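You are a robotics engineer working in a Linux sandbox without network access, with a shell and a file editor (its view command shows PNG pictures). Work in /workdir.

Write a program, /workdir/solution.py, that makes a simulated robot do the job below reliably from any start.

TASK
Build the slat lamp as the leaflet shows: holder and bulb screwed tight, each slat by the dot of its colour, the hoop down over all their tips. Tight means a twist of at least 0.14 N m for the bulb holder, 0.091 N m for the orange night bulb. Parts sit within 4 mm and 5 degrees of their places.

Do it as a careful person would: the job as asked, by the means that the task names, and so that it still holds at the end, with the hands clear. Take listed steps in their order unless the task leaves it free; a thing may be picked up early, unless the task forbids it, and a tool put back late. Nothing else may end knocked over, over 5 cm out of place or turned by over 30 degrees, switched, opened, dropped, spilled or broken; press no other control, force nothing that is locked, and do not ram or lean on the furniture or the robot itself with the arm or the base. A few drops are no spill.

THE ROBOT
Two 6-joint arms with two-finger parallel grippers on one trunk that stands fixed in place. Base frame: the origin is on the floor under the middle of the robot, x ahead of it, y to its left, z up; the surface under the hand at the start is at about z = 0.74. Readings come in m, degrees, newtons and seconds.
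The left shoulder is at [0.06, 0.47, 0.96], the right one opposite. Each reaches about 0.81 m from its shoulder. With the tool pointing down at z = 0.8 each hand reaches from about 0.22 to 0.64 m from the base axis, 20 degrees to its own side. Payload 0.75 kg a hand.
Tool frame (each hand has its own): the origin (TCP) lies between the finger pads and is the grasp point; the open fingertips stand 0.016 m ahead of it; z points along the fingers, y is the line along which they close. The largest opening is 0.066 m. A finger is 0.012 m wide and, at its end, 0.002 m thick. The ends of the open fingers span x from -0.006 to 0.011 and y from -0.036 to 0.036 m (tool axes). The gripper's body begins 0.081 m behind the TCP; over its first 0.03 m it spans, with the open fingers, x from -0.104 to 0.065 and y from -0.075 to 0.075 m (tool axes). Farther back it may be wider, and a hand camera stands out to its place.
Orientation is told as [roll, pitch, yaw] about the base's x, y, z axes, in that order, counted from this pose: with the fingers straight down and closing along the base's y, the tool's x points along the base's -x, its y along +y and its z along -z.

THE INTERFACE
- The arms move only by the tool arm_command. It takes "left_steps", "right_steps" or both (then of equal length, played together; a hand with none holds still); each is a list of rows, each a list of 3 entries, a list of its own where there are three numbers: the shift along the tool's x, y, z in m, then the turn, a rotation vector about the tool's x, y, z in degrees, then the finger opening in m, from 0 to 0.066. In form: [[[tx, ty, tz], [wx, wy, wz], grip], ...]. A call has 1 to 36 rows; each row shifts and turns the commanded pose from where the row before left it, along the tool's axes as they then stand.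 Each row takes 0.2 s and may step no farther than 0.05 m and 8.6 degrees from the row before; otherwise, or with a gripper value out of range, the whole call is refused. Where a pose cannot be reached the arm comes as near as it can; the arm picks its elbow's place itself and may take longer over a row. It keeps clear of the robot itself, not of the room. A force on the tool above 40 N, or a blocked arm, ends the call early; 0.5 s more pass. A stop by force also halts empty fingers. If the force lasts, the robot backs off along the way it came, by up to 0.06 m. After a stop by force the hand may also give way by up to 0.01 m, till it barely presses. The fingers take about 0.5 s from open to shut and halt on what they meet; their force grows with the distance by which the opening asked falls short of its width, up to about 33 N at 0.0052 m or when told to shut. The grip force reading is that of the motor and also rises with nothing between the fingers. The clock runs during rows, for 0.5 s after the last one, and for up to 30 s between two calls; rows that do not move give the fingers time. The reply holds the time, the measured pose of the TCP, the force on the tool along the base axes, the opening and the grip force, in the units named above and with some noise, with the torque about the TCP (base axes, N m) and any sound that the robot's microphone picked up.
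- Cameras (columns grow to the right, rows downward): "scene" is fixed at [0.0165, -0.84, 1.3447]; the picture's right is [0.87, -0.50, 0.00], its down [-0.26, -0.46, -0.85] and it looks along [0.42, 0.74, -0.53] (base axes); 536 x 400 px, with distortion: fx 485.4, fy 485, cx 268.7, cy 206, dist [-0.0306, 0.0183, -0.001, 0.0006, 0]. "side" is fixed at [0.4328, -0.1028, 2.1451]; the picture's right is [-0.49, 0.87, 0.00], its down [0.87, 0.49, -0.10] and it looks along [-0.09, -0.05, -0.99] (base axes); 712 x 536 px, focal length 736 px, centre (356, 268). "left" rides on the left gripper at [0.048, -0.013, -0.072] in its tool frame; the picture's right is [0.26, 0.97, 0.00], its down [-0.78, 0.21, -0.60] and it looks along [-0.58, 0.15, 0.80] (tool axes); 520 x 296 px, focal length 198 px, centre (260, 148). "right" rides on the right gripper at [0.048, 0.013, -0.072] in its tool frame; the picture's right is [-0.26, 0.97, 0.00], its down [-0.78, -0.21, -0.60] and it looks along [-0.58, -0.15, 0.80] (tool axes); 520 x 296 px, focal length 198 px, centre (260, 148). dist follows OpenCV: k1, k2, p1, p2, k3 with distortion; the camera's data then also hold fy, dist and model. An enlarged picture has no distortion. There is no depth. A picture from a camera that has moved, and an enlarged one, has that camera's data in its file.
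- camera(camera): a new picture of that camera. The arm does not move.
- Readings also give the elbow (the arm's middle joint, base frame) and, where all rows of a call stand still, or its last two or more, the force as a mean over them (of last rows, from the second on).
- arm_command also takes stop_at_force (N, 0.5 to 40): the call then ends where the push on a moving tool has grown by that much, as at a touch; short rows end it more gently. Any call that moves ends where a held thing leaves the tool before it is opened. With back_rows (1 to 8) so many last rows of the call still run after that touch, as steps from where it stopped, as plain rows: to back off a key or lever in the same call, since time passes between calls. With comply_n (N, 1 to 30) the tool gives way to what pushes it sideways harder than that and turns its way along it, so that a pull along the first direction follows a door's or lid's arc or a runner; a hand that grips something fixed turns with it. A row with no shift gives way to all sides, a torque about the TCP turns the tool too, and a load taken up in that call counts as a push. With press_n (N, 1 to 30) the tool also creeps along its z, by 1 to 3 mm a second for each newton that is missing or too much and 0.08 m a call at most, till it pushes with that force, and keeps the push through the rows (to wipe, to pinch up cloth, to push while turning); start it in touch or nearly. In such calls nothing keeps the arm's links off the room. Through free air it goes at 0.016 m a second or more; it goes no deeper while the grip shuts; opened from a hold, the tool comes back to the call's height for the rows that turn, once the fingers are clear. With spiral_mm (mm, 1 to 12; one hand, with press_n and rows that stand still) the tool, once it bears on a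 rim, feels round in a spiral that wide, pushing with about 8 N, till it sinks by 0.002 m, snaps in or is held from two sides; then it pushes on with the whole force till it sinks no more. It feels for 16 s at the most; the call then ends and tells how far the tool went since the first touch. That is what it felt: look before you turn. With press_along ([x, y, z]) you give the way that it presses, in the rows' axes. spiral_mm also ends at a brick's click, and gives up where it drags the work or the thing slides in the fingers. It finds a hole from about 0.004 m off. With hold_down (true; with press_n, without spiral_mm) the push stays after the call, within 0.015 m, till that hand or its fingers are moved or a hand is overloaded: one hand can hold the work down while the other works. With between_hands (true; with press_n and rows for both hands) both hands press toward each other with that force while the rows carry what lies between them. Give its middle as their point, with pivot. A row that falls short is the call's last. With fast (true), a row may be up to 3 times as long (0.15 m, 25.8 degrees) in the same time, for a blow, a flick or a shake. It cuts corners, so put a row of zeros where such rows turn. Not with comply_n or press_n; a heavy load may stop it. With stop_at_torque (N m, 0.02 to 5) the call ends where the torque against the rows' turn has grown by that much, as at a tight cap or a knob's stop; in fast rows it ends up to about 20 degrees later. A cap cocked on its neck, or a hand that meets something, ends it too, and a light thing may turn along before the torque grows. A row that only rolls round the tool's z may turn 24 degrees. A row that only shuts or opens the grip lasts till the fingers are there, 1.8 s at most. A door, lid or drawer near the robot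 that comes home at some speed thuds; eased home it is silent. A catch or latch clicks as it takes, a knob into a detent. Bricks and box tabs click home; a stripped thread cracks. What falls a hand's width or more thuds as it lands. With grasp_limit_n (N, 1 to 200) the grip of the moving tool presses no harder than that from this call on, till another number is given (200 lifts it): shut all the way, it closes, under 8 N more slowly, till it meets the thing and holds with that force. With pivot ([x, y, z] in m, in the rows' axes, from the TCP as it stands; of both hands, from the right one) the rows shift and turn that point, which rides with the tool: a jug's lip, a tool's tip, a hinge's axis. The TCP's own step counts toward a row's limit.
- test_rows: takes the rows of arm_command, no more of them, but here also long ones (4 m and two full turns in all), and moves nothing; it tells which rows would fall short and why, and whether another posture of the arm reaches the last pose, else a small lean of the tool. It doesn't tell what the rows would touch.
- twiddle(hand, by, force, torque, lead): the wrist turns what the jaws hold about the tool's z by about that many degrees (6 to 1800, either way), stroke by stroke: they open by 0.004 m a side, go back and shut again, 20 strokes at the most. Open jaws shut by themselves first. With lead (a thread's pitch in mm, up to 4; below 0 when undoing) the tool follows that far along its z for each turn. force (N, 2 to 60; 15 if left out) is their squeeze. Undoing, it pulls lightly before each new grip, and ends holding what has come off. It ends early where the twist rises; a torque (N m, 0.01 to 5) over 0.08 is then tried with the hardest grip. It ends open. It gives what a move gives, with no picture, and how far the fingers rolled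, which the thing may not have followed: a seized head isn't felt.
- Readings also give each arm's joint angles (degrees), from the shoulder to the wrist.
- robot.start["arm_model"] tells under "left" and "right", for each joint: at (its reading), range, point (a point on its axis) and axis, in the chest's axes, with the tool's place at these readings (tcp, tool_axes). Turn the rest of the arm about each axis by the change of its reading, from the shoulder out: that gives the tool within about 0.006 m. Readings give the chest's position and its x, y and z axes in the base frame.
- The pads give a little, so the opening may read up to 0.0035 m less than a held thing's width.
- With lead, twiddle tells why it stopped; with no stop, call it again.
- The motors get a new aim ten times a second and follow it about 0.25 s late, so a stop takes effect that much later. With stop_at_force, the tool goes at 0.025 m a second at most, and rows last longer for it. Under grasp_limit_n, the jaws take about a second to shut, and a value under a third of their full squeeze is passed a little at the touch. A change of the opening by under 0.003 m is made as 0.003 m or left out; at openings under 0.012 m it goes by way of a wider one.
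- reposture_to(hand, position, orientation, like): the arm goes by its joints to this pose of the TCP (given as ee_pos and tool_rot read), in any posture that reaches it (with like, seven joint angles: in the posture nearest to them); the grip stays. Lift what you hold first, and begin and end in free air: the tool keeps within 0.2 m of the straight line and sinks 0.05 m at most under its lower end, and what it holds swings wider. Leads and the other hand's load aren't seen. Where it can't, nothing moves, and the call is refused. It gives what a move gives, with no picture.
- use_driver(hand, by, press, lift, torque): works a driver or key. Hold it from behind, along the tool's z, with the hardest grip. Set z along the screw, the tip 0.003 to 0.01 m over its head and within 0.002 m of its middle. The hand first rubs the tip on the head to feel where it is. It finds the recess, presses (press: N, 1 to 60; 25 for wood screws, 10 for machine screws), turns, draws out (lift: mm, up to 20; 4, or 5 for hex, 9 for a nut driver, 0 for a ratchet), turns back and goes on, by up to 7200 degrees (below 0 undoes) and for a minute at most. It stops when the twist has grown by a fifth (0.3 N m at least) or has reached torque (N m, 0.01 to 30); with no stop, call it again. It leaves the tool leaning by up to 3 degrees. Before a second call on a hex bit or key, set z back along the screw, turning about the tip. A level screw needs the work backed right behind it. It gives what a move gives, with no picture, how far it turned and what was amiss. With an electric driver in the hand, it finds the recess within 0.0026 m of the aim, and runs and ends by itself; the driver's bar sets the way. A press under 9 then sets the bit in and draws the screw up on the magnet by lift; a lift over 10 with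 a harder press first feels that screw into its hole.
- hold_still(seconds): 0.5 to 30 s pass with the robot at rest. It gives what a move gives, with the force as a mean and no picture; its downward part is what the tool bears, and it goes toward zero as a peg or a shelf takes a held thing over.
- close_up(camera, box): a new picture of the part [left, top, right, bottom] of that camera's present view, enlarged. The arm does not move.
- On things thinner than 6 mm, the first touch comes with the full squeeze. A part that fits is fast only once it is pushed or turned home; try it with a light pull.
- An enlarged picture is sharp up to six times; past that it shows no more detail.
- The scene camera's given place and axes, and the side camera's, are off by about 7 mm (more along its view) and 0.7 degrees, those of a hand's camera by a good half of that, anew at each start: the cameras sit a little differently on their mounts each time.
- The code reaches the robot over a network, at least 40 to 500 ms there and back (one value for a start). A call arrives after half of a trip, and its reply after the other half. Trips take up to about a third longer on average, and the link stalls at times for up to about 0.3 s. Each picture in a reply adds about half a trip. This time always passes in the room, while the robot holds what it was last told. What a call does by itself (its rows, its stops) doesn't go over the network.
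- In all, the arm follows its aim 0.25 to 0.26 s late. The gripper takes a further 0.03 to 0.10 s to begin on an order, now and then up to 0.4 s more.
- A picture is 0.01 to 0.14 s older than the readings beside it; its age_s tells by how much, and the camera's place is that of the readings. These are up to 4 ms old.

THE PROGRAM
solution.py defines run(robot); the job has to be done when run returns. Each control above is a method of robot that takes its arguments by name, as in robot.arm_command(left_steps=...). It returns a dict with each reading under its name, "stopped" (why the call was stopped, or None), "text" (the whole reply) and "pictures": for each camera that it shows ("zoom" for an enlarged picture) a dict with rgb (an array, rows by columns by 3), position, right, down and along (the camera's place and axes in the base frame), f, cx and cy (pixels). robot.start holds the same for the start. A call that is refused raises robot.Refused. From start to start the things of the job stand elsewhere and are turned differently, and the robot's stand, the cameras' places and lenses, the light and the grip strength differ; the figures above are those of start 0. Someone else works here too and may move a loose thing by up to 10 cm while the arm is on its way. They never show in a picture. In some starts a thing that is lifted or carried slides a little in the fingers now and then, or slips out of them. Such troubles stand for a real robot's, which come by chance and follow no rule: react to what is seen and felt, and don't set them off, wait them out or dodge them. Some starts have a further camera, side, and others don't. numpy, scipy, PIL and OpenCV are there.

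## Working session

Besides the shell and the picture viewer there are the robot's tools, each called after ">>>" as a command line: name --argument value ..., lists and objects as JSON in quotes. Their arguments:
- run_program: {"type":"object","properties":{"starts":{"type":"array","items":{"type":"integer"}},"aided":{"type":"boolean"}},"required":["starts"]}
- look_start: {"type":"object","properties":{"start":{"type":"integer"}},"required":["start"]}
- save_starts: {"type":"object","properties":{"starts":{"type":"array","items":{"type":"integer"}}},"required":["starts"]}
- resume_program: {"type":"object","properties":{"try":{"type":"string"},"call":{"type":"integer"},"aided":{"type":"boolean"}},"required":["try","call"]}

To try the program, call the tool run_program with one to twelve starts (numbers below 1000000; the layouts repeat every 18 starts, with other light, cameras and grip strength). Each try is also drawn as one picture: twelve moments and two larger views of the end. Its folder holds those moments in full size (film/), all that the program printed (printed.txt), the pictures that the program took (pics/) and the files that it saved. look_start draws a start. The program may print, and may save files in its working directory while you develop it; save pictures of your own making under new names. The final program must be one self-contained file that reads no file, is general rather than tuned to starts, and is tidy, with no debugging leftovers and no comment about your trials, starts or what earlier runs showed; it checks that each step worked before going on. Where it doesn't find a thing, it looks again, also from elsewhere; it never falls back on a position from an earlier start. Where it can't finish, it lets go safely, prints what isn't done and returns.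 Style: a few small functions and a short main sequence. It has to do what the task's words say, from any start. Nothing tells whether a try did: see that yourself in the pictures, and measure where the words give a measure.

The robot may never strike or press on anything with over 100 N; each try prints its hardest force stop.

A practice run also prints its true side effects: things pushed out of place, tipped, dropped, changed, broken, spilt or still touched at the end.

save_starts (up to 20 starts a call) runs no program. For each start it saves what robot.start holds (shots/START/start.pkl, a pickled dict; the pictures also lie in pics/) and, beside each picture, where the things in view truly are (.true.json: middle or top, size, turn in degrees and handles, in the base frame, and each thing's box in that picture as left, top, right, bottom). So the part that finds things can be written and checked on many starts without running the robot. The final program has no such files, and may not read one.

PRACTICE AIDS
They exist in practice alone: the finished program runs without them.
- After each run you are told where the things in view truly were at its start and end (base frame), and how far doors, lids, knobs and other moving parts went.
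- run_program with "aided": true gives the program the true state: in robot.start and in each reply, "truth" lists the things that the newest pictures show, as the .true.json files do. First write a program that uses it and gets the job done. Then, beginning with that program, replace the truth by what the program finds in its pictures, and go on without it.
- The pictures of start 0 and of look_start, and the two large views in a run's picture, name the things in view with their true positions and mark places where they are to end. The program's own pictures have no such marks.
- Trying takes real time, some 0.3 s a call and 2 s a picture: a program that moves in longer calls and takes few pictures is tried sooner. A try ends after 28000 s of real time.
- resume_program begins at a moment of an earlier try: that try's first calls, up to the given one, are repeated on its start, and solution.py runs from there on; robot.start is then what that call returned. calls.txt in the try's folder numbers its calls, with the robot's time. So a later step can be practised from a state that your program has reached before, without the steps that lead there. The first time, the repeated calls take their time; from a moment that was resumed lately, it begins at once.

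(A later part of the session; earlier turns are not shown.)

```bash
cd /workdir && cat src/80_build.py; cat dev/trace.py dev/rec.py dev/t_dr.py dev/vw.py dev/an.py dev/ed.py
```

```text
# ---------------------------------------------------------------- the steps of the job

def rests(room, thing):
    """Frames in which the thing can be laid on the mat clear of all else, to be taken anew."""
    frames = np.concatenate([resting(thing, spot, 12) for spot in free_spots(room)])
    if thing.name == "hoop":
        frames = np.concatenate([likenesses("hoop", frame)[::2] for frame in frames])
    return np.array([frame for frame in frames if room.gap(thing, frame) > 8 * MM])


def next_move(room, thing, home):
    """The move that takes a part toward its home on the lamp; its target is given in the lamp's frame."""
    target, things = room.lamp @ home, room.things()
    if giver := next((arm for arm in room.arms if arm.load), None):
        move = plan_handover(giver, room.other(giver), target, [other for other in things if other is not thing])
    else:
        move = plan_move(room.arms, thing, target, things)
        if thing.name != "slat" and move.cost > 25:
            move = plan_move(room.arms, thing, target, things, rests(room, thing))
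        elif move.cost > (99 if thing.upright else 25):
            move = plan_pickup(room.arms, thing, things)
    if move.cost == np.inf:
        thing.tries, thing.in_doubt = thing.tries + 1, True
        raise Trouble(f"the {thing.name} cannot be reached")
    if move.target is None:
        return move
    arrives = np.linalg.norm((move.target - target)[:3, 3]) < MM
    return move._replace(target=inverse(room.lamp) @ move.target, entry=KINDS[thing.name].entry * arrives)


def hand_over(room, slat, home):
    giver, move = slat.move.arm, next_move(room, slat, home)
    travel(room, giver, move.source @ inverse(giver.hold))
    take(room, slat, move)


def bring(room, thing, home):
    """Moves a part to its home on the lamp, going on from wherever it is."""
    for share in (0.9, 0.8, 0.9, 1, 1, 1, 1):
        if all(arm.load is None for arm in room.arms):
            if thing.in_doubt:
                find_again(room, thing)
            thing.on_lamp = sits_at(room, thing, home, share)
            if thing.on_lamp:
                return
            take(room, thing, next_move(room, thing, home))
        if thing.tries >= 9:
            set_down(room, thing.move.arm)
        elif thing.move.target is None:
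            hand_over(room, thing, home)
        else:
            put(room, thing)
    raise Trouble(f"the {thing.name} does not stay in its place")


def wind(arm, readings, twist):
    """Rolls the wrist through one stroke in small steps, and tells whether it met clearly more than the twist."""
    for _ in range(22):
        arm.follow([arm.goal + np.array([0, 0, 0, 0, 0, 12]) * DEG], rest=2)
        readings.append(arm.read("wrist_torque")[2])
        limit = min(np.median(readings + [0.05] * 3), 0.08) + twist + 0.08
        if readings[-1] > limit:
            arm.send([arm.command])
            if arm.read("wrist_torque")[2] > limit - 0.04:
                return True
    return False


def screw(room, thing, thread):
    """Turns a part down its thread until it is tight; if that comes too soon, a new grip has to confirm it."""
    tools = pose(place(room.lamp, Z * (thread.seat + thing.size[2] - 3 * MM)), downward(np.arange(72) * 5 * DEG))
    arm = max(room.arms, key=lambda arm: arm.reaches(shifted(tools, 40 * MM * Z)).any())
    tool = tools[abs(arm.solve(tools)[:, 5] + 130 * DEG).argmin()]
    arm.opening = opening = thing.size[0] + 13 * MM
    travel(room, arm, shifted(tool, 40 * MM * Z))
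    room.move_lamp(see_lamp(room, arm))
    tool[:2, 3] = room.lamp[:2, 3]
    descend(arm, tool, (28, 14, 6))
    readings, tight = [], False
    for stroke in range(9):
        if arm.grip(0, grasp_limit_n=thread.squeeze + 3 * max(stroke - 4, 0)) < thing.size[0] - 4 * MM:
            thing.in_doubt = True
            raise Trouble(f"the {thing.name} is not on its thread")
        was_tight, tight = tight, wind(arm, readings, thread.twist)
        arm.grip(opening)
        if tight and (was_tight or len(readings) * 12 * DEG > 0.85 * thread.angle):
            arm.rise(35 * MM)
            thing.frame = room.lamp @ pose(thread.seat * Z)
            return
        arm.follow(arm.goal - np.outer(np.arange(1, 13) / 12, [0, 0, 0, 0, 0, arm.goal[5] + 130 * DEG]))
        arm.steer(tool)
    raise Trouble(f"the {thing.name} does not get tight")


def choose_slat(room, slot):
    """The slat for this slot that leaves the best ones for the later slots of its colour."""
    free = [part for part in room.parts if part.colour == room.dot_colours[slot] and not part.on_lamp]
    things, costs = room.things(), []
    for later in SLOT_ORDER[SLOT_ORDER.index(slot):]:
        target = room.lamp @ slot_frame(later)
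        if room.dot_colours[later] == room.dot_colours[slot]:
            costs.append([min(plan_move(room.arms, slat, target, things).cost, 70 - 10 * len(costs)) for slat in free])
        things = things + [Thing("slat", target, SLAT)]
    return free[linear_sum_assignment(np.square(costs))[1][0]]


def find_base(room):
    for arm in room.arms:
        arm.rise(5 * MM)
    first = find_lamp(room)
    calibrate(room, first, loose=True)
    calibrate(room, room.other(first), loose=False)
    read_dots(room, first)


def find_parts(room):
    """Finds the slats, then each loose part, beginning the search at the side of the base where it belongs."""
    find_slats(room)
    for name, colour, x, y in (("holder", "cream", -0.04, -0.31), ("bulb", "orange", 0.04, -0.31), ("hoop", "brown", 0, 0.3)):
        room.parts.append(Thing(name, room.board @ pose([x, y, MAT_Z - DISC_Z]), KINDS[name].size, colour))
        locate(room, room.parts[-1])


def screw_in(room, name):
    bring(room, room.part(name), pose(THREADS[name].start * Z))
    screw(room, room.part(name), THREADS[name])


def put_in_slat(room, slot):
    if slot not in room.chosen:
        room.chosen[slot] = choose_slat(room, slot)
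    bring(room, room.chosen[slot], slot_frame(slot))


def put_on_hoop(room):
    bring(room, room.part("hoop"), pose(HOOP_HEIGHT * Z))


def withdraw(room):
    for arm in room.arms:
        if arm.load is not None:
            set_down(room, arm)
        park(room, arm)


def persist(room, step, *arguments):
    """Runs a step, and again after each mishap, until it has worked."""
    for tries in range(24):
        try:
            if tries:
                draw_back(room)
            return step(room, *arguments)
        except Trouble as trouble:
            print(f"Mishap: {trouble}.")
    raise DeadEnd("the same step keeps failing")


def run(robot):
    room = Room(robot)
    to_do = [("find the base", find_base), ("find the parts", find_parts),
             ("screw in the holder", screw_in, "holder"), ("screw in the bulb", screw_in, "bulb"),
             *((f"put in slat {count}", put_in_slat, slot) for count, slot in enumerate(SLOT_ORDER, 1)),
             ("put on the hoop", put_on_hoop), ("clear the hands", withdraw)]
    try:
        while to_do:
            persist(room, *to_do[0][1:])
            del to_do[0]
        print("The lamp is built.")
    except DeadEnd as reason:
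        print(f"Giving up, as {reason}. Not done: {', '.join(step[0] for step in to_do)}.")
        with suppress(DeadEnd):
            persist(room, withdraw)
import time as _t, builtins as _b
_TF=open('trace.txt','w')
def print(*a,**k):
    _b.print(*a,**k,file=_TF,flush=True)
    if isinstance(a[0],str) and a[0].startswith(('Giving','The lamp')): _b.print(a[0][:90],_call())
VERB=1
def _call(): return REC.base+len(REC.log)
def _wrap(name,post):
    f=globals()[name]
    def g(*a,**k):
        t=_t.process_time()
        try: r=f(*a,**k)
        except Trouble as e: print(f'  !{name}@{_call()}: {e}');raise
        post(r,_t.process_time()-t,*a,**k);return r
    globals()[name]=g
def _f(v,d=1): return '['+' '.join(f'{x:.{d}f}' for x in np.ravel(v))+']'
_fit=fit_part
def fit_part(views,thing,pivot,freedom,starts):
    f0=thing.frame;r=_fit(views,thing,pivot,freedom,starts);d=inverse(f0)@thing.frame
    if starts!=2 or r>CLEAR: OUT.append(('fit',thing.name,[_pack(v) for v in views],f0,thing.frame,r,pivot,freedom,_call(),thing.colour))
    if VERB>0 and starts>3: print(f' #{len(OUT)-1} c{r:.2f}',_f(np.r_[d[:3,3]/MM,rotvec(d[:3,:3])/DEG]),end='')
    return r
def _pack(v):
    if not hasattr(v,'packed'): v.packed=cv2.imencode('.png',v.rgb)[1]
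    return dict(png=v.packed,focal=v.focal,centre=v.centre,frame=v.frame,floor=v.floor,hiding=v.hiding.astype(np.float32))
_wrap('plan_move',lambda r,t,*a,**k: t>3 and print(f' plan {t:.0f}s',end=''))
_wrap('find_route',lambda r,t,*a,**k: t>3 and print(f' route {t:.0f}s',end=''))
_take=take
def take(room,thing,move):
    T=move.source@move.grasp.tool
    print(f'\n@{_call()} take {thing.name} {thing.colour or ""} {_f((thing.middle-room.lamp[:3,3])/MM,0)} {move.arm.side[0]} cost {move.cost:.0f} lean {np.degrees(np.arcsin(-move.grasp.tool[2,0])):.0f} w{move.grasp.width/MM:.0f} ->{_f(move.target[:3,3]/MM,0) if move.target is not None else f'spare {_f(move.grasp.tool[:3,3]/MM,0)} {np.degrees(np.arccos(-move.grasp.tool[2,2])):.0f}'}',end='')
    _take(room,thing,move);print(f' w{move.arm.read("width")/MM:.1f}',end='')
_ml=Room.move_lamp
def _move_lamp(s,l):
    d=inverse(s.lamp)@l;print(' lamp',_f(np.r_[d[:3,3]/MM,rotvec(d[:3,:3])/DEG]),end='');_ml(s,l)
Room.move_lamp=_move_lamp
_S=[];_snd=Arm.send
def _send(s,*a,**k):
    try: _snd(s,*a,**k)
    finally:
        if _S and s.load: _R.append(rotvec((inverse(_S[0])@s.tool()@s.hold)[:3,:3])/DEG)
        if _S and _S[0] is not None: _S.append(((s.tool()@(s.hold if s.load else np.eye(4))-_S[0])[:3,3])/MM)
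Arm.send=_send
_lower=lower
def lower(arm,target,entry):
    _S[:]=[target];del _R[:];r=_lower(arm,target,entry);print(f'\n    low {r/MM:.1f}',''.join(m if isinstance(m,str) else _f(m) for m in _S[1:]),'rot',_f(_R[min(2,len(_R)-1)]),_f(_R[-1]),end='');del _S[:];return r
_R=[]
_desc=descend
def descend(arm,tool,*h):
    _S[:]=[tool];r=_desc(arm,tool,*h);print('\n    desc',r,''.join(_f(m) for m in _S[1:]),end='');del _S[:];return r
_meas=measure_load
def measure_load(room,arm,watched):
    print(f'\n    watch' if watched else '\n    own',end='');return _meas(room,arm,watched)
_fs=fallen_slat
def fallen_slat(room,thing,views,spot,half):
    t=_t.process_time();n=len(OUT);r=_fs(room,thing,views,spot,half);del OUT[n:]
    OUT.append(('fallen',thing.colour,[_pack(v) for v in views],spot,half,r,_call(),[(p.name,p.frame,p.size,p.colour) for p in room.things() if p is not thing]))
    print(f' fallen#{len(OUT)-1} {len(r)} {_t.process_time()-t:.0f}s',end='');return r
_exa=examine
def examine(room,thing):
    print(f' exam@{_call()}',end='');return _exa(room,thing)
_screw=screw
def screw(room,thing,*a):
    n=len(REC.log)
    try: _screw(room,thing,*a)
    finally:
        t=[d['right_wrist_torque'][2] for _,k,d in REC.log[n:] if len(k.get('right_steps',[]))==3 and abs(k['right_steps'][0][1][2])>5]
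        print(f'\n screw {len(t)*12} deg, med {np.median(t):.2f}',_f(t[-8:],2),end='')

_fl=fit_lamp
def fit_lamp(view,lamp,numbers,pixels,*a):
    r=_fl(view,lamp,numbers,pixels,*a)
    if a: print(f' dots{len(numbers)}/{np.abs(view.pixels(dots_of(r)[numbers])-pixels).max()/view.focal*200:.1f}',end='')
    return r
_te=tip_evidence
def tip_evidence(v,f):
    r=_te(v,f);print(f' tip{r:.2f}',end='');return r
_pers=persist
def persist(room,step,*a):
    _pers(room,step,*a);save('ck_'+step.__name__+''.join(map(str,a)),room)
    if step.__name__=='find_parts': print('\n',_f(room.lamp[:3,3]/MM),''.join(c[0] for c in room.dot_colours),''.join(p.colour[0] for p in room.parts),_call())
_fa=find_again
def find_again(room,thing):
    _fa(room,thing);print(' again',_f((thing.middle-room.lamp[:3,3])/MM),_f(thing.frame[2,:3],2),end='')
_sd=set_down
def set_down(room,arm):
    print(f'\n@{_call()} set_down',end='');_sd(room,arm)
_se=socket_evidence
def socket_evidence(v,f):
    r=_se(v,f);print(f' ev{r:.2f}',end='');return r
_loc=locate
def locate(room,thing):
    print(f'\n@{_call()} locate {thing.name}',end='');_loc(room,thing);print(' ->',_f((thing.middle-room.board[:3,3])/MM,0),_f(thing.frame[:3,2],2),end='')
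import pickle as _pk, time as _tm, traceback as _tb
np.set_printoptions(precision=2,suppress=True,linewidth=190)
class Rec:
    def __init__(s,r): s._r=r; s.start=r.start; s.Refused=r.Refused; s.log=[]; s.base=0
    def __reduce__(s): return (int,())
    def __getattr__(s,n):
        f=getattr(s._r,n)
        def g(**k):
            try: o=f(**k)
            except s.Refused as e: s.log.append((n,k,str(e))); raise
            d=dict(o)
            if d.get('pictures'):
                d['pictures']={c:{**p,'rgb':cv2.imencode('.png',np.ascontiguousarray(p['rgb']))[1]} for c,p in o['pictures'].items()}
            s.log.append((n,k,d))
            if o.get('stopped'): print('   [stopped at call',s.base+len(s.log),n,o['stopped'],']')
            return o
        return g
def _flat(o,memo):
    if o is REC: return ('__robot__',)
    if hasattr(o,'_fields'): return ('__nt__',type(o).__name__,_flat(list(o),memo))
    if type(o).__module__==Rec.__module__ and not isinstance(o,type):
        if id(o) not in memo:
            memo[id(o)]=None; memo[id(o)]=(type(o).__name__,_flat(o.__dict__,memo))
        return ('__obj__',id(o))
    if isinstance(o,dict): return {k:_flat(v,memo) for k,v in o.items()}
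    if isinstance(o,(list,tuple)): return type(o)(_flat(v,memo) for v in o)
    return o
def save(name,o):
    memo={};f=_flat(o,memo);_pk.dump((REC.base+len(REC.log),f,memo),open(name+'.pkl','wb'))
def checkpoint(name,o):
    save('ck_'+name,o);print('checkpoint',name,'call',REC.base+len(REC.log))
def restore(path):
    n,f,memo=_pk.load(open(path,'rb'));objs={k:globals()[v[0]].__new__(globals()[v[0]]) for k,v in memo.items()}
    def un(o):
        if isinstance(o,tuple) and len(o) and isinstance(o[0],str):
            if o[0]=='__robot__': return REC
            if o[0]=='__nt__': return globals()[o[1]](*un(o[2]))
            if o[0]=='__obj__': return objs[o[1]]
        if isinstance(o,dict): return {k:un(v) for k,v in o.items()}
        if isinstance(o,(list,tuple)): return type(o)(un(v) for v in o)
        return o
    for k,v in memo.items(): objs[k].__dict__=un(v[1])
    if REC is not None: REC.base=n
    return un(f)
REC=None;OUT=[]
_run=run
def run(robot):
    r=Rec(robot); globals()['REC']=r
    try: _run(r)
    except Exception as e:
        tb=_tb.extract_tb(e.__traceback__);m='\nCRASH '+repr(e)+str([f'{t.name}:{t.lineno}' for t in tb[-4:]]);print(m);__import__('builtins').print(m)
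    finally:
        _pk.dump((r.start,r.log),open('log.pkl','wb'));save('out',OUT)
_DROP={};_N=[0]
_travel=travel
def travel(room,arm,tool):
    if arm.load is not None and _N[0] in _DROP:
        f=_DROP.pop(_N[0])
        park(room,room.other(arm))
        C=np.r_[[arm.goal],find_route(arm,arm.solve(tool),room.obstacles(arm),arm.balls())]
        P=arm.tool(C)[:,:3,3];L=np.r_[0,np.cumsum(np.linalg.norm(np.diff(P,axis=0),axis=1))];s=np.interp(f*L[-1],L,np.arange(len(L)));k=int(s)
        for c in C[1:k+1]: arm.swing(c)
        arm.swing(C[k]+(s-k)*(C[k+1]-C[k]))
        print(f' DROP@{_call()} at',_f((arm.load.frame[:3,3]-room.lamp[:3,3])/MM,0),end='')
        arm.load=None;arm.grip(arm.read('width')+14*MM);raise Trouble('dropped')
    _travel(room,arm,tool)
_p2=persist
def persist(room,step,*a):
    if _N[0]==0:
        rnd=np.random.default_rng(int(abs(REC.start['left_ee_pos'][0])*1e4));k=rnd.integers(4)
        for n in [5+k,9+k,13+k,rnd.choice([4,4,17,17,3])]: _DROP[int(n)]=rnd.uniform(.05,.98)
    _N[0]+=1
    try: _p2(room,step,*a)
    except DeadEnd as e:
        print('\nLOST',e)
        if step is not put_in_slat or any(x.load for x in room.arms): raise
        room.chosen[a[0]].on_lamp=True
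_pm=next_move
def next_move(room,thing,home):
    try: return _pm(room,thing,home)
    except Trouble as e:
        save(f'ck_unreach{_N[0]}',room);raise DeadEnd(str(e))
_sp=search_patch;_SP={}
def search_patch(room,thing,*a):
    _SP[_N[0]]=_SP.get(_N[0],0)+1
    if _N[0]>2 and _SP[_N[0]]>9: raise DeadEnd('not found')
    return _sp(room,thing,*a)
import sys,pickle,glob
from lib import *
from PIL import Image, ImageDraw
np.set_printoptions(precision=2,suppress=True,linewidth=190)
def last(pat='*'): return sorted(glob.glob('/workdir/runs/'+pat))[-1]
def loadviews(d):
    out=[]
    for n,dd in pickle.load(open(d+'/views.pkl','rb')):
        v=View.__new__(View);v.__dict__=dd;out.append((n,v))
    return out
def sheet(ims,cols=3,scale=1,out='/workdir/m.png',names=None):
    ims=[Image.fromarray(np.clip(i,0,255).astype(np.uint8)) for i in ims]
    if scale!=1: ims=[i.resize((int(i.width*scale),int(i.height*scale)),Image.LANCZOS) for i in ims]
    w=max(i.width for i in ims);h=max(i.height for i in ims);m=Image.new('RGB',(w*min(cols,len(ims)),h*((len(ims)+cols-1)//cols)))
    for k,i in enumerate(ims):
        ImageDraw.Draw(i).text((3,3),str(names[k] if names else k),fill=(255,0,255));m.paste(i,(k%cols*w,k//cols*h))
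    m.save(out)
def draw(v,lines,im=None,col=(255,0,255),closed=False):
    im=np.ascontiguousarray(v.rgb.copy()) if im is None else im
    for P in lines:
        u=np.clip((v.pixels(np.array(P,float))-0.5)*16,-1e6,1e6).astype(np.int32);cv2.polylines(im,[u],closed,col,1,cv2.LINE_AA,4)
    return im
def gridim(v,o,ax,ay,half,step,tick):
    a=np.arange(-half,half+1e-9,step);P=o+a[None,:,None]*ax+a[:,None,None]*ay
    im=np.ascontiguousarray(v.colours(v.pixels(P)).astype(np.uint8));n=len(a);ov=im.copy()
    for t in np.arange(-int(half/tick),int(half/tick)+1):
        i=int(round((half+t*tick)/step));c=(255,0,0) if t==0 else (0,100,255)
        cv2.line(ov,(i,0),(i,n),c,1);cv2.line(ov,(0,i),(n,i),c,1)
    im=cv2.addWeighted(im,.7,ov,.3,0)
    for t in np.arange(-int(half/tick),int(half/tick)+1):
        i=int(round((half+t*tick)/step));cv2.putText(im,f'{t*tick*1e3:.0f}',(i-6,n-3),0,0.33,(255,0,0));cv2.putText(im,f'{t*tick*1e3:.0f}',(0,i+3),0,0.33,(255,0,0))
    return im
def startviews(s):
    d=pickle.load(open(f'/workdir/shots/{s}/start.pkl','rb'));import json
    T={}
    for c in d['pictures']:
        for t in json.load(open(f'/workdir/shots/{s}/pics/000_{c}.true.json'))['things']: T[t['name']]=t
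    return {c:View(p,camera_frame(p)) for c,p in d['pictures'].items()},T
def ray(v,u): return v.frame[:3,:3]@np.r_[(np.array(u)-v.centre)/v.focal,1]
def tri(*vu):
    A=0;b=0
    for v,u in vu:
        d=unit(ray(v,u));M=np.eye(3)-np.outer(d,d);A=A+M;b=b+M@v.frame[:3,3]
    return np.linalg.solve(A,b)
def onz(v,u,z):
    d=ray(v,u);return v.frame[:3,3]+d*(z-v.frame[2,3])/d[2]
import lib
class W: pass
lib.W=W
def out(d=None): return restore((d or last())+'/out.pkl')
def layout(s):
    import json
    d=pickle.load(open(f'/workdir/shots/{s}/start.pkl','rb'));T={}
    for c in d['pictures']:
        for t in json.load(open(f'/workdir/shots/{s}/pics/000_{c}.true.json'))['things']: T[t['name']]=t
    class Rb: start=d
    return Rb,T
def up(v,hiding=None):
    v.smooth=cv2.GaussianBlur(v.rgb,(0,0),0.8);v.hiding=np.zeros((0,4)) if hiding is None else hiding;return v
def wballs(T,b): return np.c_[place(T,b[:,:3]),b[:,3]]
def show(v,name,frame,im=None,col=(255,0,255)):
    im=np.ascontiguousarray(v.rgb.copy()) if im is None else im
    P,N,m=outline(v,name,frame)
    for u in v.pixels(P): cv2.circle(im,tuple(((u-0.5)*16).astype(int)),12,col,-1,cv2.LINE_AA,4)
    return im
def lying(c,az,length):
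    z=heading(np.array(az*DEG));return pose(np.array(c)-z*length/2,np.array([Z,np.cross(z,Z),z]).T)
def unpack(d):
    v=View.__new__(View);v.rgb=cv2.imdecode(d['png'],1);v.focal,v.centre,v.frame=d['focal'],d['centre'],d['frame'];v.floor=d.get('floor',0);return up(v,d['hiding'].astype(float))
def fitim(o,k=0,im=None):
    v=unpack(o[2][k]);im=show(v,o[1],o[3],im,col=(0,255,255));return show(v,o[1],o[4],im)
def fits(ids,d=None,cols=3,scale=1):
    O=out(d);L=[(i,k) for i in ids for k in range(len(O[i][2]))]
    sheet([fitim(O[i],k) for i,k in L],cols,scale,names=[f'#{i} c{O[i][5]:.2f}' for i,k in L])
from vw import *
import pickle
def load(d):
    st,log=pickle.load(open(d+'/log.pkl','rb'));return st,log,out(d)
def truth_at(log,call,base=0):
    for i in range(call-base-1,-1,-1):
        r=log[i][2]
        if isinstance(r,dict) and r.get('truth') and r.get('pictures'): return r['truth']
NAME={'slat':'shade slat','holder':'bulb holder','bulb':'orange night bulb','hoop':'grooved hoop','base':'slotted lamp base'}
def nearest(tr,name,p):
    c=[t for t in tr if t['name'].startswith(NAME[name]) and (name!='slat' or 'shade' in t['name'])]
    if not c: return None
    return min(c,key=lambda t:np.linalg.norm(np.array(t['centre'])-p))
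def kind(o):
    f=np.round(o[7][:3]/MM,1).tolist()
    if f in([1.5,.4,1.5],[4,.4,4]): return 'own' if np.linalg.norm(o[2][0]['frame'][:3,3]-o[6][:3,3])<0.11 else 'watch'
    if f==[1,1,2]: return 'check'
    if f in([1.5,1.5,.3],[4,4,.5]): return 'take'
    return 'other'
def f_(v,d=1): return '['+' '.join(f'{x:.{d}f}' for x in np.ravel(v))+']'
def rows(d,base=0):
    st,log,O=load(d);R=[]
    for i,o in enumerate(O):
        if o[0]!='fit' or o[5]<CLEAR: continue
        tr=truth_at(log,o[8],base);size=KINDS[o[1]].size;m=place(o[4],Z*size/2);t=nearest(tr,o[1],m)
        if t is None: continue
        R.append(dict(i=i,o=o,kind=kind(o),name=o[1],err=(m-t['centre'])/MM,tilt=np.degrees(np.arccos(o[4][2,2])),ttilt=t.get('tilt',0),t=t,call=o[8],base=nearest(tr,'base',m),F=o[4]))
    return R
def sub(f,a,b):
    f='/workdir/'+f;s=open(f).read();assert s.count(a)==1,(f,a,s.count(a));open(f,'w').write(s.replace(a,b))
def between(f,a,b,new):
    f='/workdir/'+f;s=open(f).read();i=s.index(a);j=s.index(b,i) if b else len(s);open(f,'w').write(s[:i]+new+s[j:])
```

```bash
cd /workdir && ls runs | tail -15; tail -c 3500 runs/042_start277/trace.txt; echo; echo ==========; tail -c 3000 runs/042_start278/trace.txt
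```

```text
041_start267
041_start268
041_start269
041_start270
041_start271
042_start272
042_start273
042_start274
042_start275
042_start276
042_start277
042_start278
042_start279
042_start280
042_start281
e it was.

@785 take slat blue [-78 34 239] l cost 19 lean 45 w3 ->[0 -48 -16] #74 c0.00 [0.0 0.0 -0.0 0.0 -0.0 0.0]Mishap: the slat is not where it was.

@794 take slat blue [-77 34 237] l cost 19 lean 45 w3 ->[0 -48 -16] #75 c0.02 [-0.0 -0.0 0.0 0.0 0.0 -0.0]Mishap: the slat is not where it was.

@803 take slat blue [-78 36 234] l cost 19 lean 45 w3 ->[0 -48 -16] #76 c0.01 [0.0 -0.0 0.0 0.0 -0.0 0.0]Mishap: the slat is not where it was.

@811 take slat blue [-79 35 241] l cost 19 lean 45 w3 ->[0 -48 -16] #77 c0.03 [0.0 0.0 0.0 -0.0 -0.0 0.0]Mishap: the slat is not where it was.

@820 take slat blue [-78 34 236] l cost 19 lean 45 w3 ->[0 -48 -16] #78 c0.02 [0.0 -0.0 0.0 -0.0 -0.0 0.0]Mishap: the slat is not where it was.

@830 take slat blue [-80 37 245] l cost 19 lean 45 w3 ->[0 -48 -16] #79 c0.02 [0.0 0.0 0.0 0.0 0.0 0.0]Mishap: the slat is not where it was.

@838 take slat blue [-71 31 236] l cost 19 lean 45 w3 ->[0 -48 -16] #80 c0.05 [0.0 -0.0 0.0 -0.0 -0.0 0.0]Mishap: the slat is not where it was.

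@844 set_down
    low -1.4 [2.9 -0.9 13.6][-0.1 0.5 8.1][0.1 1.0 6.0][-0.8 0.5 4.2][0.4 0.0 -1.4] rot [-0.4 0.4 0.3] [0.1 0.8 0.5] exam@855 #81 c0.09 [-0.0 0.0 0.0 -0.0 0.0 -0.0]
@863 locate slat fallen#82 1 6s exam@871 #83 c0.86 [-0.9 -0.5 -0.4 -0.1 0.1 -2.0] tip0.23 tip0.37 -> [-12 -298 -28] [-0.79 0.61 -0.00] again [-12.0 -297.5 -28.0] [0.06 -1.00 -0.00]
@877 take slat blue [-12 -298 -28] r cost 16 lean 66 w18 ->spare [-0 -17 61] 114 #84 c0.86 [0.6 -0.1 -0.9 -0.0 -0.3 0.1]
    desc True [3.8 -5.3 18.5][3.4 -4.3 10.8][1.8 -0.6 4.9][-0.5 -0.5 0.5] w17.1
@889 take slat blue [-79 36 244] l cost 19 lean 45 w3 ->[0 -48 -16] #85 c0.85 [-0.3 -1.3 -1.2 0.2 -0.1 0.1]
    desc True [13.5 14.1 7.3][8.6 6.7 7.4][3.7 3.1 1.0][-0.3 0.0 -0.6] w2.2 lamp [0.0 0.0 0.0 -0.0 0.0 -0.0]
    watch dots5/0.1  !find_route@907: there is no free way for the right arm
 dots6/0.0 #86 c0.72 [-7.1 -0.2 -4.5 -0.2 0.2 -1.1]Mishap: the left arm fell short.
Mishap: the left arm fell short.
 lamp [0.0 0.0 0.0 -0.0 0.0 -0.0]
    watch dots6/0.1  !find_route@925: there is no free way for the right arm
 dots4/0.2 #87 c0.80 [2.6 0.1 4.4 0.7 -1.8 2.1]
    low 28.8 [1.6 13.0 15.6][-12.4 15.2 15.5][-2.6 -5.3 28.8] rot [-1.8 0.9 -1.9] [-1.8 0.9 -1.9]Mishap: the slat did not go all the way down.
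Mishap: the left arm refuses to move: row 1 steps farther than a row can; nothing moved.
Mishap: the left arm refuses to move: row 1 steps farther than a row can; nothing moved.
Mishap: the left arm refuses to move: row 1 steps farther than a row can; nothing moved.
Mishap: the left arm refuses to move: row 1 steps farther than a row can; nothing moved.
Mishap: the left arm refuses to move: row 1 steps farther than a row can; nothing moved.
Mishap: the left arm refuses to move: row 1 steps farther than a row can; nothing moved.
Mishap: the left arm refuses to move: row 1 steps farther than a row can; nothing moved.
Mishap: the left arm refuses to move: row 1 steps farther than a row can; nothing moved.
Mishap: the left arm refuses to move: row 1 steps farther than a row can; nothing moved.
Mishap: the left arm refuses to move: row 1 steps farther than a row can; nothing moved.

LOST the same step keeps failing
Giving up, as the same step keeps failing. Not done: put in slat 8, put in slat 9, put in slat 10, put in slat 11, put in slat 12, put on the hoop, clear the hands.

@945 set_down
    low 1.0 [0.3 -3.8 15.6][-1.3 0.5 7.2][-1.2 2.5 3.1][2.9 -1.2 1.0] rot [0.3 0.3 0.1] [0.8 0.2 -0.0]
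==========
.1 -0.1 25.3][-0.3 -0.3 25.5][0.8 0.9 26.8][-0.6 0.3 27.6][0.3 0.1 28.2] rot [0.0 -0.1 -0.0] [0.5 1.0 0.2]Mishap: the slat did not go all the way down.
 dots1/0.0 lamp [-0.1 0.1 -0.1 -0.0 -0.0 0.0]
    watch dots9/0.1 route 14s dots6/0.1 #37 c0.72 [1.6 -0.4 2.4 -1.2 -1.5 -0.1]
    low 21.5 [-0.2 -0.1 27.7][0.6 -0.5 23.8][-1.0 1.4 22.7][0.1 1.5 22.6][2.8 2.1 22.3][1.6 1.9 22.3][0.1 1.6 22.4][0.2 0.8 22.3][0.3 0.5 22.2][0.9 0.2 22.2][1.0 0.2 22.1][1.0 0.0 21.9][0.9 0.0 21.9][1.1 0.1 21.7][1.2 0.2 21.7][1.2 0.5 21.6][0.9 0.8 21.7][1.0 0.8 21.6][0.6 0.9 21.5][-0.1 1.0 21.5] rot [-0.0 0.1 -0.1] [-2.0 -2.3 -1.1]Mishap: the slat did not go all the way down.
Mishap: the right arm refuses to move: row 1 steps farther than a row can; nothing moved.
Mishap: the right arm refuses to move: row 1 steps farther than a row can; nothing moved.
Mishap: the right arm refuses to move: row 1 steps farther than a row can; nothing moved.
Mishap: the right arm refuses to move: row 1 steps farther than a row can; nothing moved.
Mishap: the right arm refuses to move: row 1 steps farther than a row can; nothing moved.
Mishap: the right arm refuses to move: row 1 steps farther than a row can; nothing moved.
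Mishap: the right arm refuses to move: row 1 steps farther than a row can; nothing moved.
Mishap: the right arm refuses to move: row 1 steps farther than a row can; nothing moved.
Mishap: the right arm refuses to move: row 1 steps farther than a row can; nothing moved.
Mishap: the right arm refuses to move: row 1 steps farther than a row can; nothing moved.
Mishap: the right arm refuses to move: row 1 steps farther than a row can; nothing moved.
Mishap: the right arm refuses to move: row 1 steps farther than a row can; nothing moved.
Mishap: the right arm refuses to move: row 1 steps farther than a row can; nothing moved.
Mishap: the right arm refuses to move: row 1 steps farther than a row can; nothing moved.
Mishap: the right arm refuses to move: row 1 steps farther than a row can; nothing moved.
Mishap: the right arm refuses to move: row 1 steps farther than a row can; nothing moved.
Mishap: the right arm refuses to move: row 1 steps farther than a row can; nothing moved.
Mishap: the right arm refuses to move: row 1 steps farther than a row can; nothing moved.
Mishap: the right arm refuses to move: row 1 steps farther than a row can; nothing moved.
Mishap: the right arm refuses to move: row 1 steps farther than a row can; nothing moved.
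Mishap: the right arm refuses to move: row 1 steps farther than a row can; nothing moved.
Mishap: the right arm refuses to move: row 1 steps farther than a row can; nothing moved.

LOST the same step keeps failing
Giving up, as the same step keeps failing. Not done: put in slat 1, put in slat 2, put in slat 3, put in slat 4, put in slat 5, put in slat 6, put in slat 7, put in slat 8, put in slat 9, put in slat 10, put in slat 11, put in slat 12, put on the hoop, clear the hands.

@512 set_down DROP@514 at [-65 -294 19]Mishap: dropped.
```

```bash
cd /workdir && cut -c1-420 runs/042_start278/trace.txt | grep -v "refuses" | tail -n +8 | head -60
```

```text
    desc True [0.1 -0.5 20.7][-1.1 -0.2 11.1][0.5 -0.1 5.6][0.8 0.0 0.3] w28.9 route 3s DROP@131 at [107 -207 83]Mishap: dropped.
 exam@133 #21 c0.19 [0.0 0.0 0.0 -0.0 0.0 0.0]
@142 locate holder exam@144 #24 c0.66 [2.3 0.1 -1.0 -0.6 -1.5 1.9] ev-0.07 ev-0.14 -> [102 -217 -15] [-0.50 -0.86 0.02] again [101.9 -217.4 -14.9] [-1.00 -0.03 0.02]
@150 take holder cream [102 -217 -15] r cost 12 lean -45 w30 ->[-0 0 6] #25 c0.72 [0.8 -0.1 -0.8 -0.2 -0.3 0.0]
    desc True [0.9 -0.3 21.6][1.5 -0.4 12.9][-3.0 -0.0 3.0][-0.2 0.1 -0.6] w28.5 dots2/0.0 lamp [0.1 0.9 -0.3 -0.0 -0.0 -0.1]
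    own #26 c0.68 [-0.9 0.9 -0.9 -0.0 -0.5 0.0]
    low 1.6 [-1.5 -1.9 13.8][0.2 1.0 12.5][1.1 1.4 10.7][-0.5 -0.4 1.7][-0.3 -0.4 1.7][-0.3 -0.3 1.6] rot [0.3 0.1 0.2] [0.3 0.5 -1.0] dots6/0.1 lamp [-1.6 -1.3 0.6 0.0 -0.1 0.1]
    desc True [-0.8 0.3 28.8][1.2 0.6 14.3][-0.9 -0.6 4.9][-0.2 -1.1 -0.7]
 screw 1080 deg, med 0.06 [0.06 0.06 0.04 0.05 0.05 0.10 0.20 0.31]
@289 take bulb orange [41 -373 -19] r cost 12 lean -65 w26 ->[0 0 25] #27 c0.02 [0.0 -0.0 0.0 0.0 0.0 -0.0]Mishap: the bulb is not where it was.
 exam@294 #28 c0.02 [0.0 -0.0 0.0 0.0 0.0 -0.0]
@301 locate bulb exam@303 #32 c0.69 [0.1 0.5 -0.6 0.2 0.5 1.1] -> [27 -321 -18] [-0.67 0.74 0.01] again [26.6 -321.0 -18.2] [1.00 -0.02 0.01]
@307 take bulb orange [27 -321 -18] r cost 12 lean 55 w26 ->[0 0 25] #33 c0.73 [-0.2 0.1 0.2 -0.3 -0.1 -0.0]
    desc True [-0.1 0.3 20.4][-0.6 -0.2 11.7][0.3 0.3 5.6][0.3 0.0 -0.3] w24.2 route 4s lamp [0.0 0.0 0.0 -0.0 0.0 0.0]
    watch dots6/0.2 dots5/0.1 #34 c0.76 [-0.4 0.1 -0.7 -0.7 0.4 -0.1]
    low 1.1 [0.4 1.2 25.4][-0.2 -0.1 21.6][0.3 -0.4 19.7][-0.2 -0.5 16.8][0.3 0.4 13.7][-0.2 0.2 9.1][-0.1 0.5 4.6][0.6 0.3 1.1] rot [0.0 -0.2 -0.1] [2.4 -0.6 -0.3] dots8/0.1 lamp [-0.1 -0.7 -0.2 0.0 0.1 -0.0]
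    desc True [0.2 0.2 27.9][-0.6 0.0 13.9][-1.5 -1.2 4.1][0.8 0.6 1.2]
 screw 576 deg, med 0.06 [0.07 0.00 0.09 0.16 0.21 0.21 0.17 0.34]
@409 take slat green [-84 153 32] r cost 12 lean 20 w3 ->[48 0 -16] #35 c0.85 [0.8 -2.9 0.1 -2.3 0.8 0.6]
    desc True [0.5 -1.1 19.3][-0.4 1.0 12.7][-0.1 -0.2 7.2][0.1 -0.2 -0.3] w2.0 dots3/0.1 lamp [2.0 0.8 0.1 -0.0 0.1 -0.6]
    watch dots9/0.1  !find_route@428: there is no free way for the left arm
 dots8/0.1 #36 c0.71 [-3.0 0.5 4.0 1.7 1.9 2.4]
    low 28.2 [0.3 0.4 29.0][0.3 0.4 25.1][-0.4 -0.3 21.2][-0.9 0.4 19.6][1.5 1.0 19.5][0.7 -1.1 19.8][0.6 -1.2 19.7][0.6 -0.8 19.8][1.1 0.8 19.8][-2.2 1.8 21.2][-1.2 0.0 22.2][1.1 0.5 23.4][-0.5 -1.2 23.2][0.3 -0.2 24.4][-0.2 0.0 24.8][-0.1 -0.1 25.3][-0.3 -0.3 25.5][0.8 0.9 26.8][-0.6 0.3 27.6][0.3 0.1 28.2] rot [0.0 -0.1 -0.0] [0.5 1.0 0.2]Mishap: the slat did not go all the way down.
 dots1/0.0 lamp [-0.1 0.1 -0.1 -0.0 -0.0 0.0]
    watch dots9/0.1 route 14s dots6/0.1 #37 c0.72 [1.6 -0.4 2.4 -1.2 -1.5 -0.1]
    low 21.5 [-0.2 -0.1 27.7][0.6 -0.5 23.8][-1.0 1.4 22.7][0.1 1.5 22.6][2.8 2.1 22.3][1.6 1.9 22.3][0.1 1.6 22.4][0.2 0.8 22.3][0.3 0.5 22.2][0.9 0.2 22.2][1.0 0.2 22.1][1.0 0.0 21.9][0.9 0.0 21.9][1.1 0.1 21.7][1.2 0.2 21.7][1.2 0.5 21.6][0.9 0.8 21.7][1.0 0.8 21.6][0.6 0.9 21.5][-0.1 1.0 21.5] rot [-0.0 0.1 -0.1] [-2.0 -2.3 -1.1]Mishap: the slat did not go all the way down.

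LOST the same step keeps failing
Giving up, as the same step keeps failing. Not done: put in slat 1, put in slat 2, put in slat 3, put in slat 4, put in slat 5, put in slat 6, put in slat 7, put in slat 8, put in slat 9, put in slat 10, put in slat 11, put in slat 12, put on the hoop, clear the hands.

@512 set_down DROP@514 at [-65 -294 19]Mishap: dropped.
```

```bash
cd /workdir && cut -c1-380 runs/042_start277/trace.txt | grep -v "refuses" | grep -n -A28 "DROP" | sed -n 1,90p
```

```text
8:    desc True [1.0 0.8 22.4][1.6 0.3 11.4][-0.5 -0.6 5.1][-1.0 -0.3 0.7] w29.1 DROP@125 at [82 -56 127]Mishap: dropped.
9- exam@127 #27 c0.20 [0.0 0.0 -0.0 0.0 0.0 0.0]
10-@134 locate holder exam@138 #30 c0.64 [12.1 -0.9 1.9 -1.6 -20.1 -1.1] ev0.00 ev0.17 -> [162 -53 -20] [0.93 0.07 -0.35] again [162.2 -53.4 -20.2] [0.94 0.02 -0.35]
11-@142 take holder cream [162 -53 -20] r cost 27 lean 45 w30 ->[-21 -327 -15] #31 c0.74 [0.1 0.3 -0.4 0.3 -0.5 -0.1]
12-    desc True [1.0 0.4 21.0][-0.3 -0.2 12.2][-0.3 -0.6 5.0][0.8 -0.2 -0.3] w29.1
13-    own #32 c0.78 [-0.4 0.1 0.7 0.6 1.3 -0.0]
14-    low 0.4 [-0.8 1.1 11.8][-0.0 0.2 6.9][0.0 0.0 4.3][0.4 -0.1 0.4] rot [-0.3 -0.2 0.3] [-0.3 -0.2 0.3]
15-@161 take holder cream [-27 -310 -15] r cost 10 lean -55 w30 ->[-0 0 6] #33 c0.64 [-0.2 -1.9 -0.1 -0.4 0.3 0.0]
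16-    desc True [-0.8 -0.4 20.8][1.8 0.9 12.1][-0.7 -0.3 4.7][-0.7 -0.5 0.4] w28.6 dots3/0.1 lamp [0.0 -0.2 -0.1 -0.0 -0.0 0.0]
17-    own #34 c0.73 [-0.1 0.2 0.3 -0.2 0.7 0.0]
18-    low 1.0 [-1.1 -1.5 16.0][0.6 1.5 11.1][0.4 0.6 8.0][0.4 0.3 5.2][-0.2 -0.3 1.0] rot [0.2 -0.1 -0.2] [0.2 -0.0 -0.5] dots7/0.1 lamp [0.0 -0.1 0.2 -0.1 0.0 0.0]
19-    desc True [-0.3 0.2 30.5][1.2 0.3 13.4][-0.7 0.2 4.6][-0.2 0.1 -0.2]
20- screw 1092 deg, med 0.05 [0.04 0.06 0.03 0.05 0.14 0.23 0.23 0.42]
21-@303 take bulb orange [37 -268 -18] r cost 12 lean -65 w26 ->[0 0 25] #35 c0.79 [-0.6 0.1 -0.2 -0.1 0.5 0.0]
22-    desc True [-0.6 -0.1 19.9][-0.1 1.3 11.6][-0.4 -0.9 5.1][0.8 0.6 0.2] w24.1 dots2/0.0 lamp [-1.0 -0.8 -0.0 0.1 -0.0 0.0]
23-    watch dots8/0.1 dots5/0.0 #36 c0.74 [0.6 -1.0 -0.8 -1.4 0.5 0.1]
24-    low -0.9 [0.6 0.3 23.8][0.7 0.2 21.7][0.1 -0.0 20.8][-0.2 -0.2 18.8][-0.1 -0.8 15.7][0.6 0.6 12.1][0.5 -0.2 7.4][0.1 0.2 2.2][0.3 1.0 -0.9] rot [-0.3 -0.0 -0.1] [-0.2 0.1 -0.5] dots8/0.2 lamp [0.0 0.5 -0.3 -0.0 0.0 -0.1]
25-    desc True [0.8 -0.6 24.8][0.4 0.2 16.1][-0.1 -0.0 3.8][-0.2 0.1 1.3]
26- screw 552 deg, med 0.04 [0.05 0.05 0.02 0.01 0.09 0.17 0.21 0.29]
27-@406 take slat green [-83 155 33] r cost 12 lean 20 w3 ->[48 0 -16] #37 c0.86 [-0.8 -1.9 0.0 -1.9 -0.1 1.0]
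28-    desc True [0.6 0.5 22.7][-0.4 1.3 15.8][-0.1 -2.1 -1.9][0.8 0.2 1.3] w2.2 dots3/0.0 lamp [0.8 0.5 -0.0 0.0 -0.0 -0.7]
29-    watch dots9/0.2 route 4s dots6/0.1 #38 c0.74 [-1.9 1.2 4.0 1.0 0.8 1.3]
30-    low 3.9 [-0.5 -1.0 27.6][-0.4 -0.1 21.9][-0.3 -0.3 19.8][0.7 0.9 15.7][-0.1 0.7 10.4][0.0 0.8 6.6][0.4 0.6 4.1][2.4 3.3 3.9] rot [-0.0 -0.0 -0.2] [-0.5 -1.2 -0.4] #39 c0.86 [-0.1 -0.2 0.2 -0.0 0.3 0.1]
31-@441 take slat blue [54 155 33] l cost 11 lean 15 w3 ->[42 24 -16] #40 c0.86 [0.4 -2.4 0.0 -2.0 0.0 -0.1]
32-    desc True [-1.0 -1.1 21.4][-0.4 -0.4 13.4][0.3 -0.6 4.1][-0.2 0.3 0.2] w2.2 dots2/0.0 lamp [0.2 0.2 0.3 -0.0 0.0 0.0]
33-    own #41 c0.81 [0.3 0.5 0.5 0.3 0.0 -0.5]
34-    low 0.9 [0.7 -0.7 28.7][-1.1 0.0 22.7][0.0 -0.8 22.9][0.5 0.6 20.0][0.4 0.9 14.8][0.1 -0.1 11.7][0.2 -0.3 6.3][-0.2 -0.2 0.9] rot [0.2 0.3 0.2] [0.1 0.4 0.4] #42 c0.86 [0.1 0.2 -0.2 -0.0 -0.1 -0.1]
35-@466 take slat yellow [-129 154 32] r cost 9 lean 15 w3 ->[42 -24 -16] #43 c0.90 [-1.1 -0.8 -0.0 -1.8 -0.4 0.2]
36-    desc True [-0.4 -1.5 23.8][-0.1 -0.7 9.9][-0.4 0.8 6.2][0.1 -0.6 -1.9] w2.2 dots1/0.0 lamp [-0.1 -0.3 -0.2 0.0 0.0 -0.0]
--
40:    desc True [0.2 -0.1 21.0][0.6 0.7 11.7][0.2 0.7 5.3][-0.1 -0.3 -0.4] w2.2 DROP@506 at [23 69 12]Mishap: dropped.
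41- exam@508 #47 c0.06 [-0.0 0.0 0.0 0.0 0.0 0.0]
42-@518 locate slat fallen#48 0 16s fallen#49 1 12s exam@545 #50 c0.22 [0.0 -0.0 0.0 -0.0 -0.0 -0.0] fallen#51 0 11s fallen#52 0 17s fallen#53 0 9s fallen#54 0 11s fallen#55 0 12s fallen#56 0 11s fallen#57 0 18s
43-LOST not found
44-
45-@635 take slat yellow [8 154 33] l cost 9 lean 5 w3 ->[0 48 -16] #58 c0.88 [1.0 -2.5 -0.0 -2.3 0.2 -0.1]
46-    desc True [0.9 -0.0 22.4][-0.0 -0.3 11.5][-0.3 0.2 5.6][0.1 0.0 -0.5] w2.2 dots3/0.0 lamp [0.2 0.3 -0.0 0.0 0.0 0.0]
47-    own #59 c0.86 [1.6 0.4 0.2 0.2 -0.4 -0.2]
48-    low 0.8 [-1.2 -0.5 27.7][0.5 0.2 24.4][0.8 -0.0 23.1][-0.5 0.9 19.3][1.6 -0.9 17.2][-0.1 0.2 16.7][-0.4 0.3 13.7][-0.1 -0.7 10.9][-0.5 0.1 4.3][0.1 -0.1 0.8] rot [0.4 0.4 -0.1] [0.6 0.8 -0.2] #60 c0.88 [0.1 0.2 0.0 -0.2 0.4 -0.5]
49-@664 take slat green [101 156 33] l cost 10 lean 5 w3 ->[-24 42 -16] #61 c0.86 [0.4 -2.3 0.0 -2.5 -0.1 -0.8]
50-    desc True [0.6 1.0 24.7][0.7 -1.5 12.1][-0.2 -0.5 4.3][0.5 -0.3 0.1] w2.2 dots1/0.0 lamp [0.2 0.0 0.1 -0.0 -0.0 -0.0]
51-    own #62 c0.82 [-0.3 -0.3 0.4 -0.0 0.8 -0.3]
52-    low 1.0 [-1.3 2.2 26.6][1.3 -2.4 25.3][-0.6 0.3 20.4][-0.5 0.6 14.5][-0.0 -0.5 10.7][0.5 -0.9 7.9][0.9 -1.1 6.7][-0.3 -0.1 1.0] rot [-0.1 0.0 -0.1] [0.2 -0.1 0.0] #63 c0.84 [0.1 0.1 0.7 1.1 0.3 -0.2]
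53-@689 take slat green [12 -156 32] r cost 8 lean 5 w3 ->[-24 -42 -16] #64 c0.86 [0.7 -1.1 0.0 -1.9 0.5 0.4]
54-    desc True [-0.8 0.4 21.9][-0.0 -0.5 10.6][0.0 -0.5 5.1][-0.9 0.2 -0.4] w2.2 dots3/0.1 lamp [-0.4 0.1 -0.2 -0.0 0.0 0.0]
55-    own #65 c0.87 [-1.9 0.1 0.3 0.2 0.1 0.1]
56-    low 0.5 [-0.1 1.4 28.9][0.6 -1.1 23.1][-0.6 0.5 20.7][-0.7 -0.6 17.0][0.4 0.7 14.6][0.5 0.2 8.6][0.0 -0.6 3.8][0.9 0.8 0.5] rot [0.0 -0.1 -0.1] [0.3 -0.2 -0.2] #66 c0.87 [-0.1 0.2 0.5 -0.4 0.0 0.1]
57-@714 take slat blue [-126 -156 33] r cost 10 lean 5 w3 ->[0 -48 -16] #67 c0.88 [-0.9 -2.1 0.0 -2.1 -0.1 1.4]
58:    desc True [-0.9 -0.9 21.6][0.3 0.4 10.4][-0.2 0.0 5.0][-0.2 -0.2 0.3] w2.2 DROP@726 at [-89 -116 38]Mishap: dropped.
59- exam@728 #68 c0.01 [0.0 0.0 0.0 -0.0 -0.0 -0.0]
60-@737 locate slat fallen#69 1 11s exam@749 #70 c0.71 [-0.5 0.1 -0.3 0.2 0.6 -1.0] tip0.11 tip0.32 -> [-187 -102 -34] [-0.97 0.06 -0.23] again [-187.4 -101.6 -34.3] [0.05 -0.97 -0.23]
61-@754 take slat blue [-187 -102 -34] r cost 11 lean -66 w18 ->spare [-0 -14 6] 114 #71 c0.84 [0.3 -0.4 0.6 -0.1 -0.1 -0.0]
62-    desc True [3.4 -1.5 20.2][2.6 1.1 12.4][0.9 -1.1 4.4][-0.7 -0.6 0.5] w17.1  !find_route@764: there is no free way for the right arm
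63-Mishap: there is no free way for the right arm.
64- route 6s
65-@767 take slat blue [-79 33 235] l cost 19 lean 45 w3 ->[0 -48 -16] #72 c0.02 [0.0 0.0 0.0 -0.0 -0.0 0.0]Mishap: the slat is not where it was.
66-
67-@775 take slat blue [-80 34 239] l cost 19 lean 45 w3 ->[0 -48 -16] #73 c0.05 [0.0 0.0 0.0 -0.0 0.0 -0.0]Mishap: the slat is not where it was.
68-
69-@785 take slat blue [-78 34 239] l cost 19 lean 45 w3 ->[0 -48 -16] #74 c0.00 [0.0 0.0 -0.0 0.0 -0.0 0.0]Mishap: the slat is not where it was.
70-
71-@794 take slat blue [-77 34 237] l cost 19 lean 45 w3 ->[0 -48 -16] #75 c0.02 [-0.0 -0.0 0.0 0.0 0.0 -0.0]Mishap: the slat is not where it was.
72-
73-@803 take slat blue [-78 36 234] l cost 19 lean 45 w3 ->[0 -48 -16] #76 c0.01 [0.0 -0.0 0.0 0.0 -0.0 0.0]Mishap: the slat is not where it was.
74-
75-@811 take slat blue [-79 35 241] l cost 19 lean 45 w3 ->[0 -48 -16] #77 c0.03 [0.0 0.0 0.0 -0.0 -0.0 0.0]Mishap: the slat is not where it was.
76-
77-@820 take slat blue [-78 34 236] l cost 19 lean 45 w3 ->[0 -48 -16] #78 c0.02 [0.0 -0.0 0.0 -0.0 -0.0 0.0]Mishap: the slat is not where it was.
78-
79-@830 take slat blue [-80 37 245] l cost 19 lean 45 w3 ->[0 -48 -16] #79 c0.02 [0.0 0.0 0.0 0.0 0.0 0.0]Mishap: the slat is not where it was.
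80-
81-@838 take slat blue [-71 31 236] l cost 19 lean 45 w3 ->[0 -48 -16] #80 c0.05 [0.0 -0.0 0.0 -0.0 -0.0 0.0]Mishap: the slat is not where it was.
82-
83-@844 set_down
84-    low -1.4 [2.9 -0.9 13.6][-0.1 0.5 8.1][0.1 1.0 6.0][-0.8 0.5 4.2][0.4 0.0 -1.4] rot [-0.4 0.4 0.3] [0.1 0.8 0.5] exam@855 #81 c0.09 [-0.0 0.0 0.0 -0.0 0.0 -0.0]
85-@863 locate slat fallen#82 1 6s exam@871 #83 c0.86 [-0.9 -0.5 -0.4 -0.1 0.1 -2.0] tip0.23 tip0.37 -> [-12 -298 -28] [-0.79 0.61 -0.00] again [-12.0 -297.5 -28.0] [0.06 -1.00 -0.00]
86-@877 take slat blue [-12 -298 -28] r cost 16 lean 66 w18 ->spare [-0 -17 61] 114 #84 c0.86 [0.6 -0.1 -0.9 -0.0 -0.3 0.1]
```

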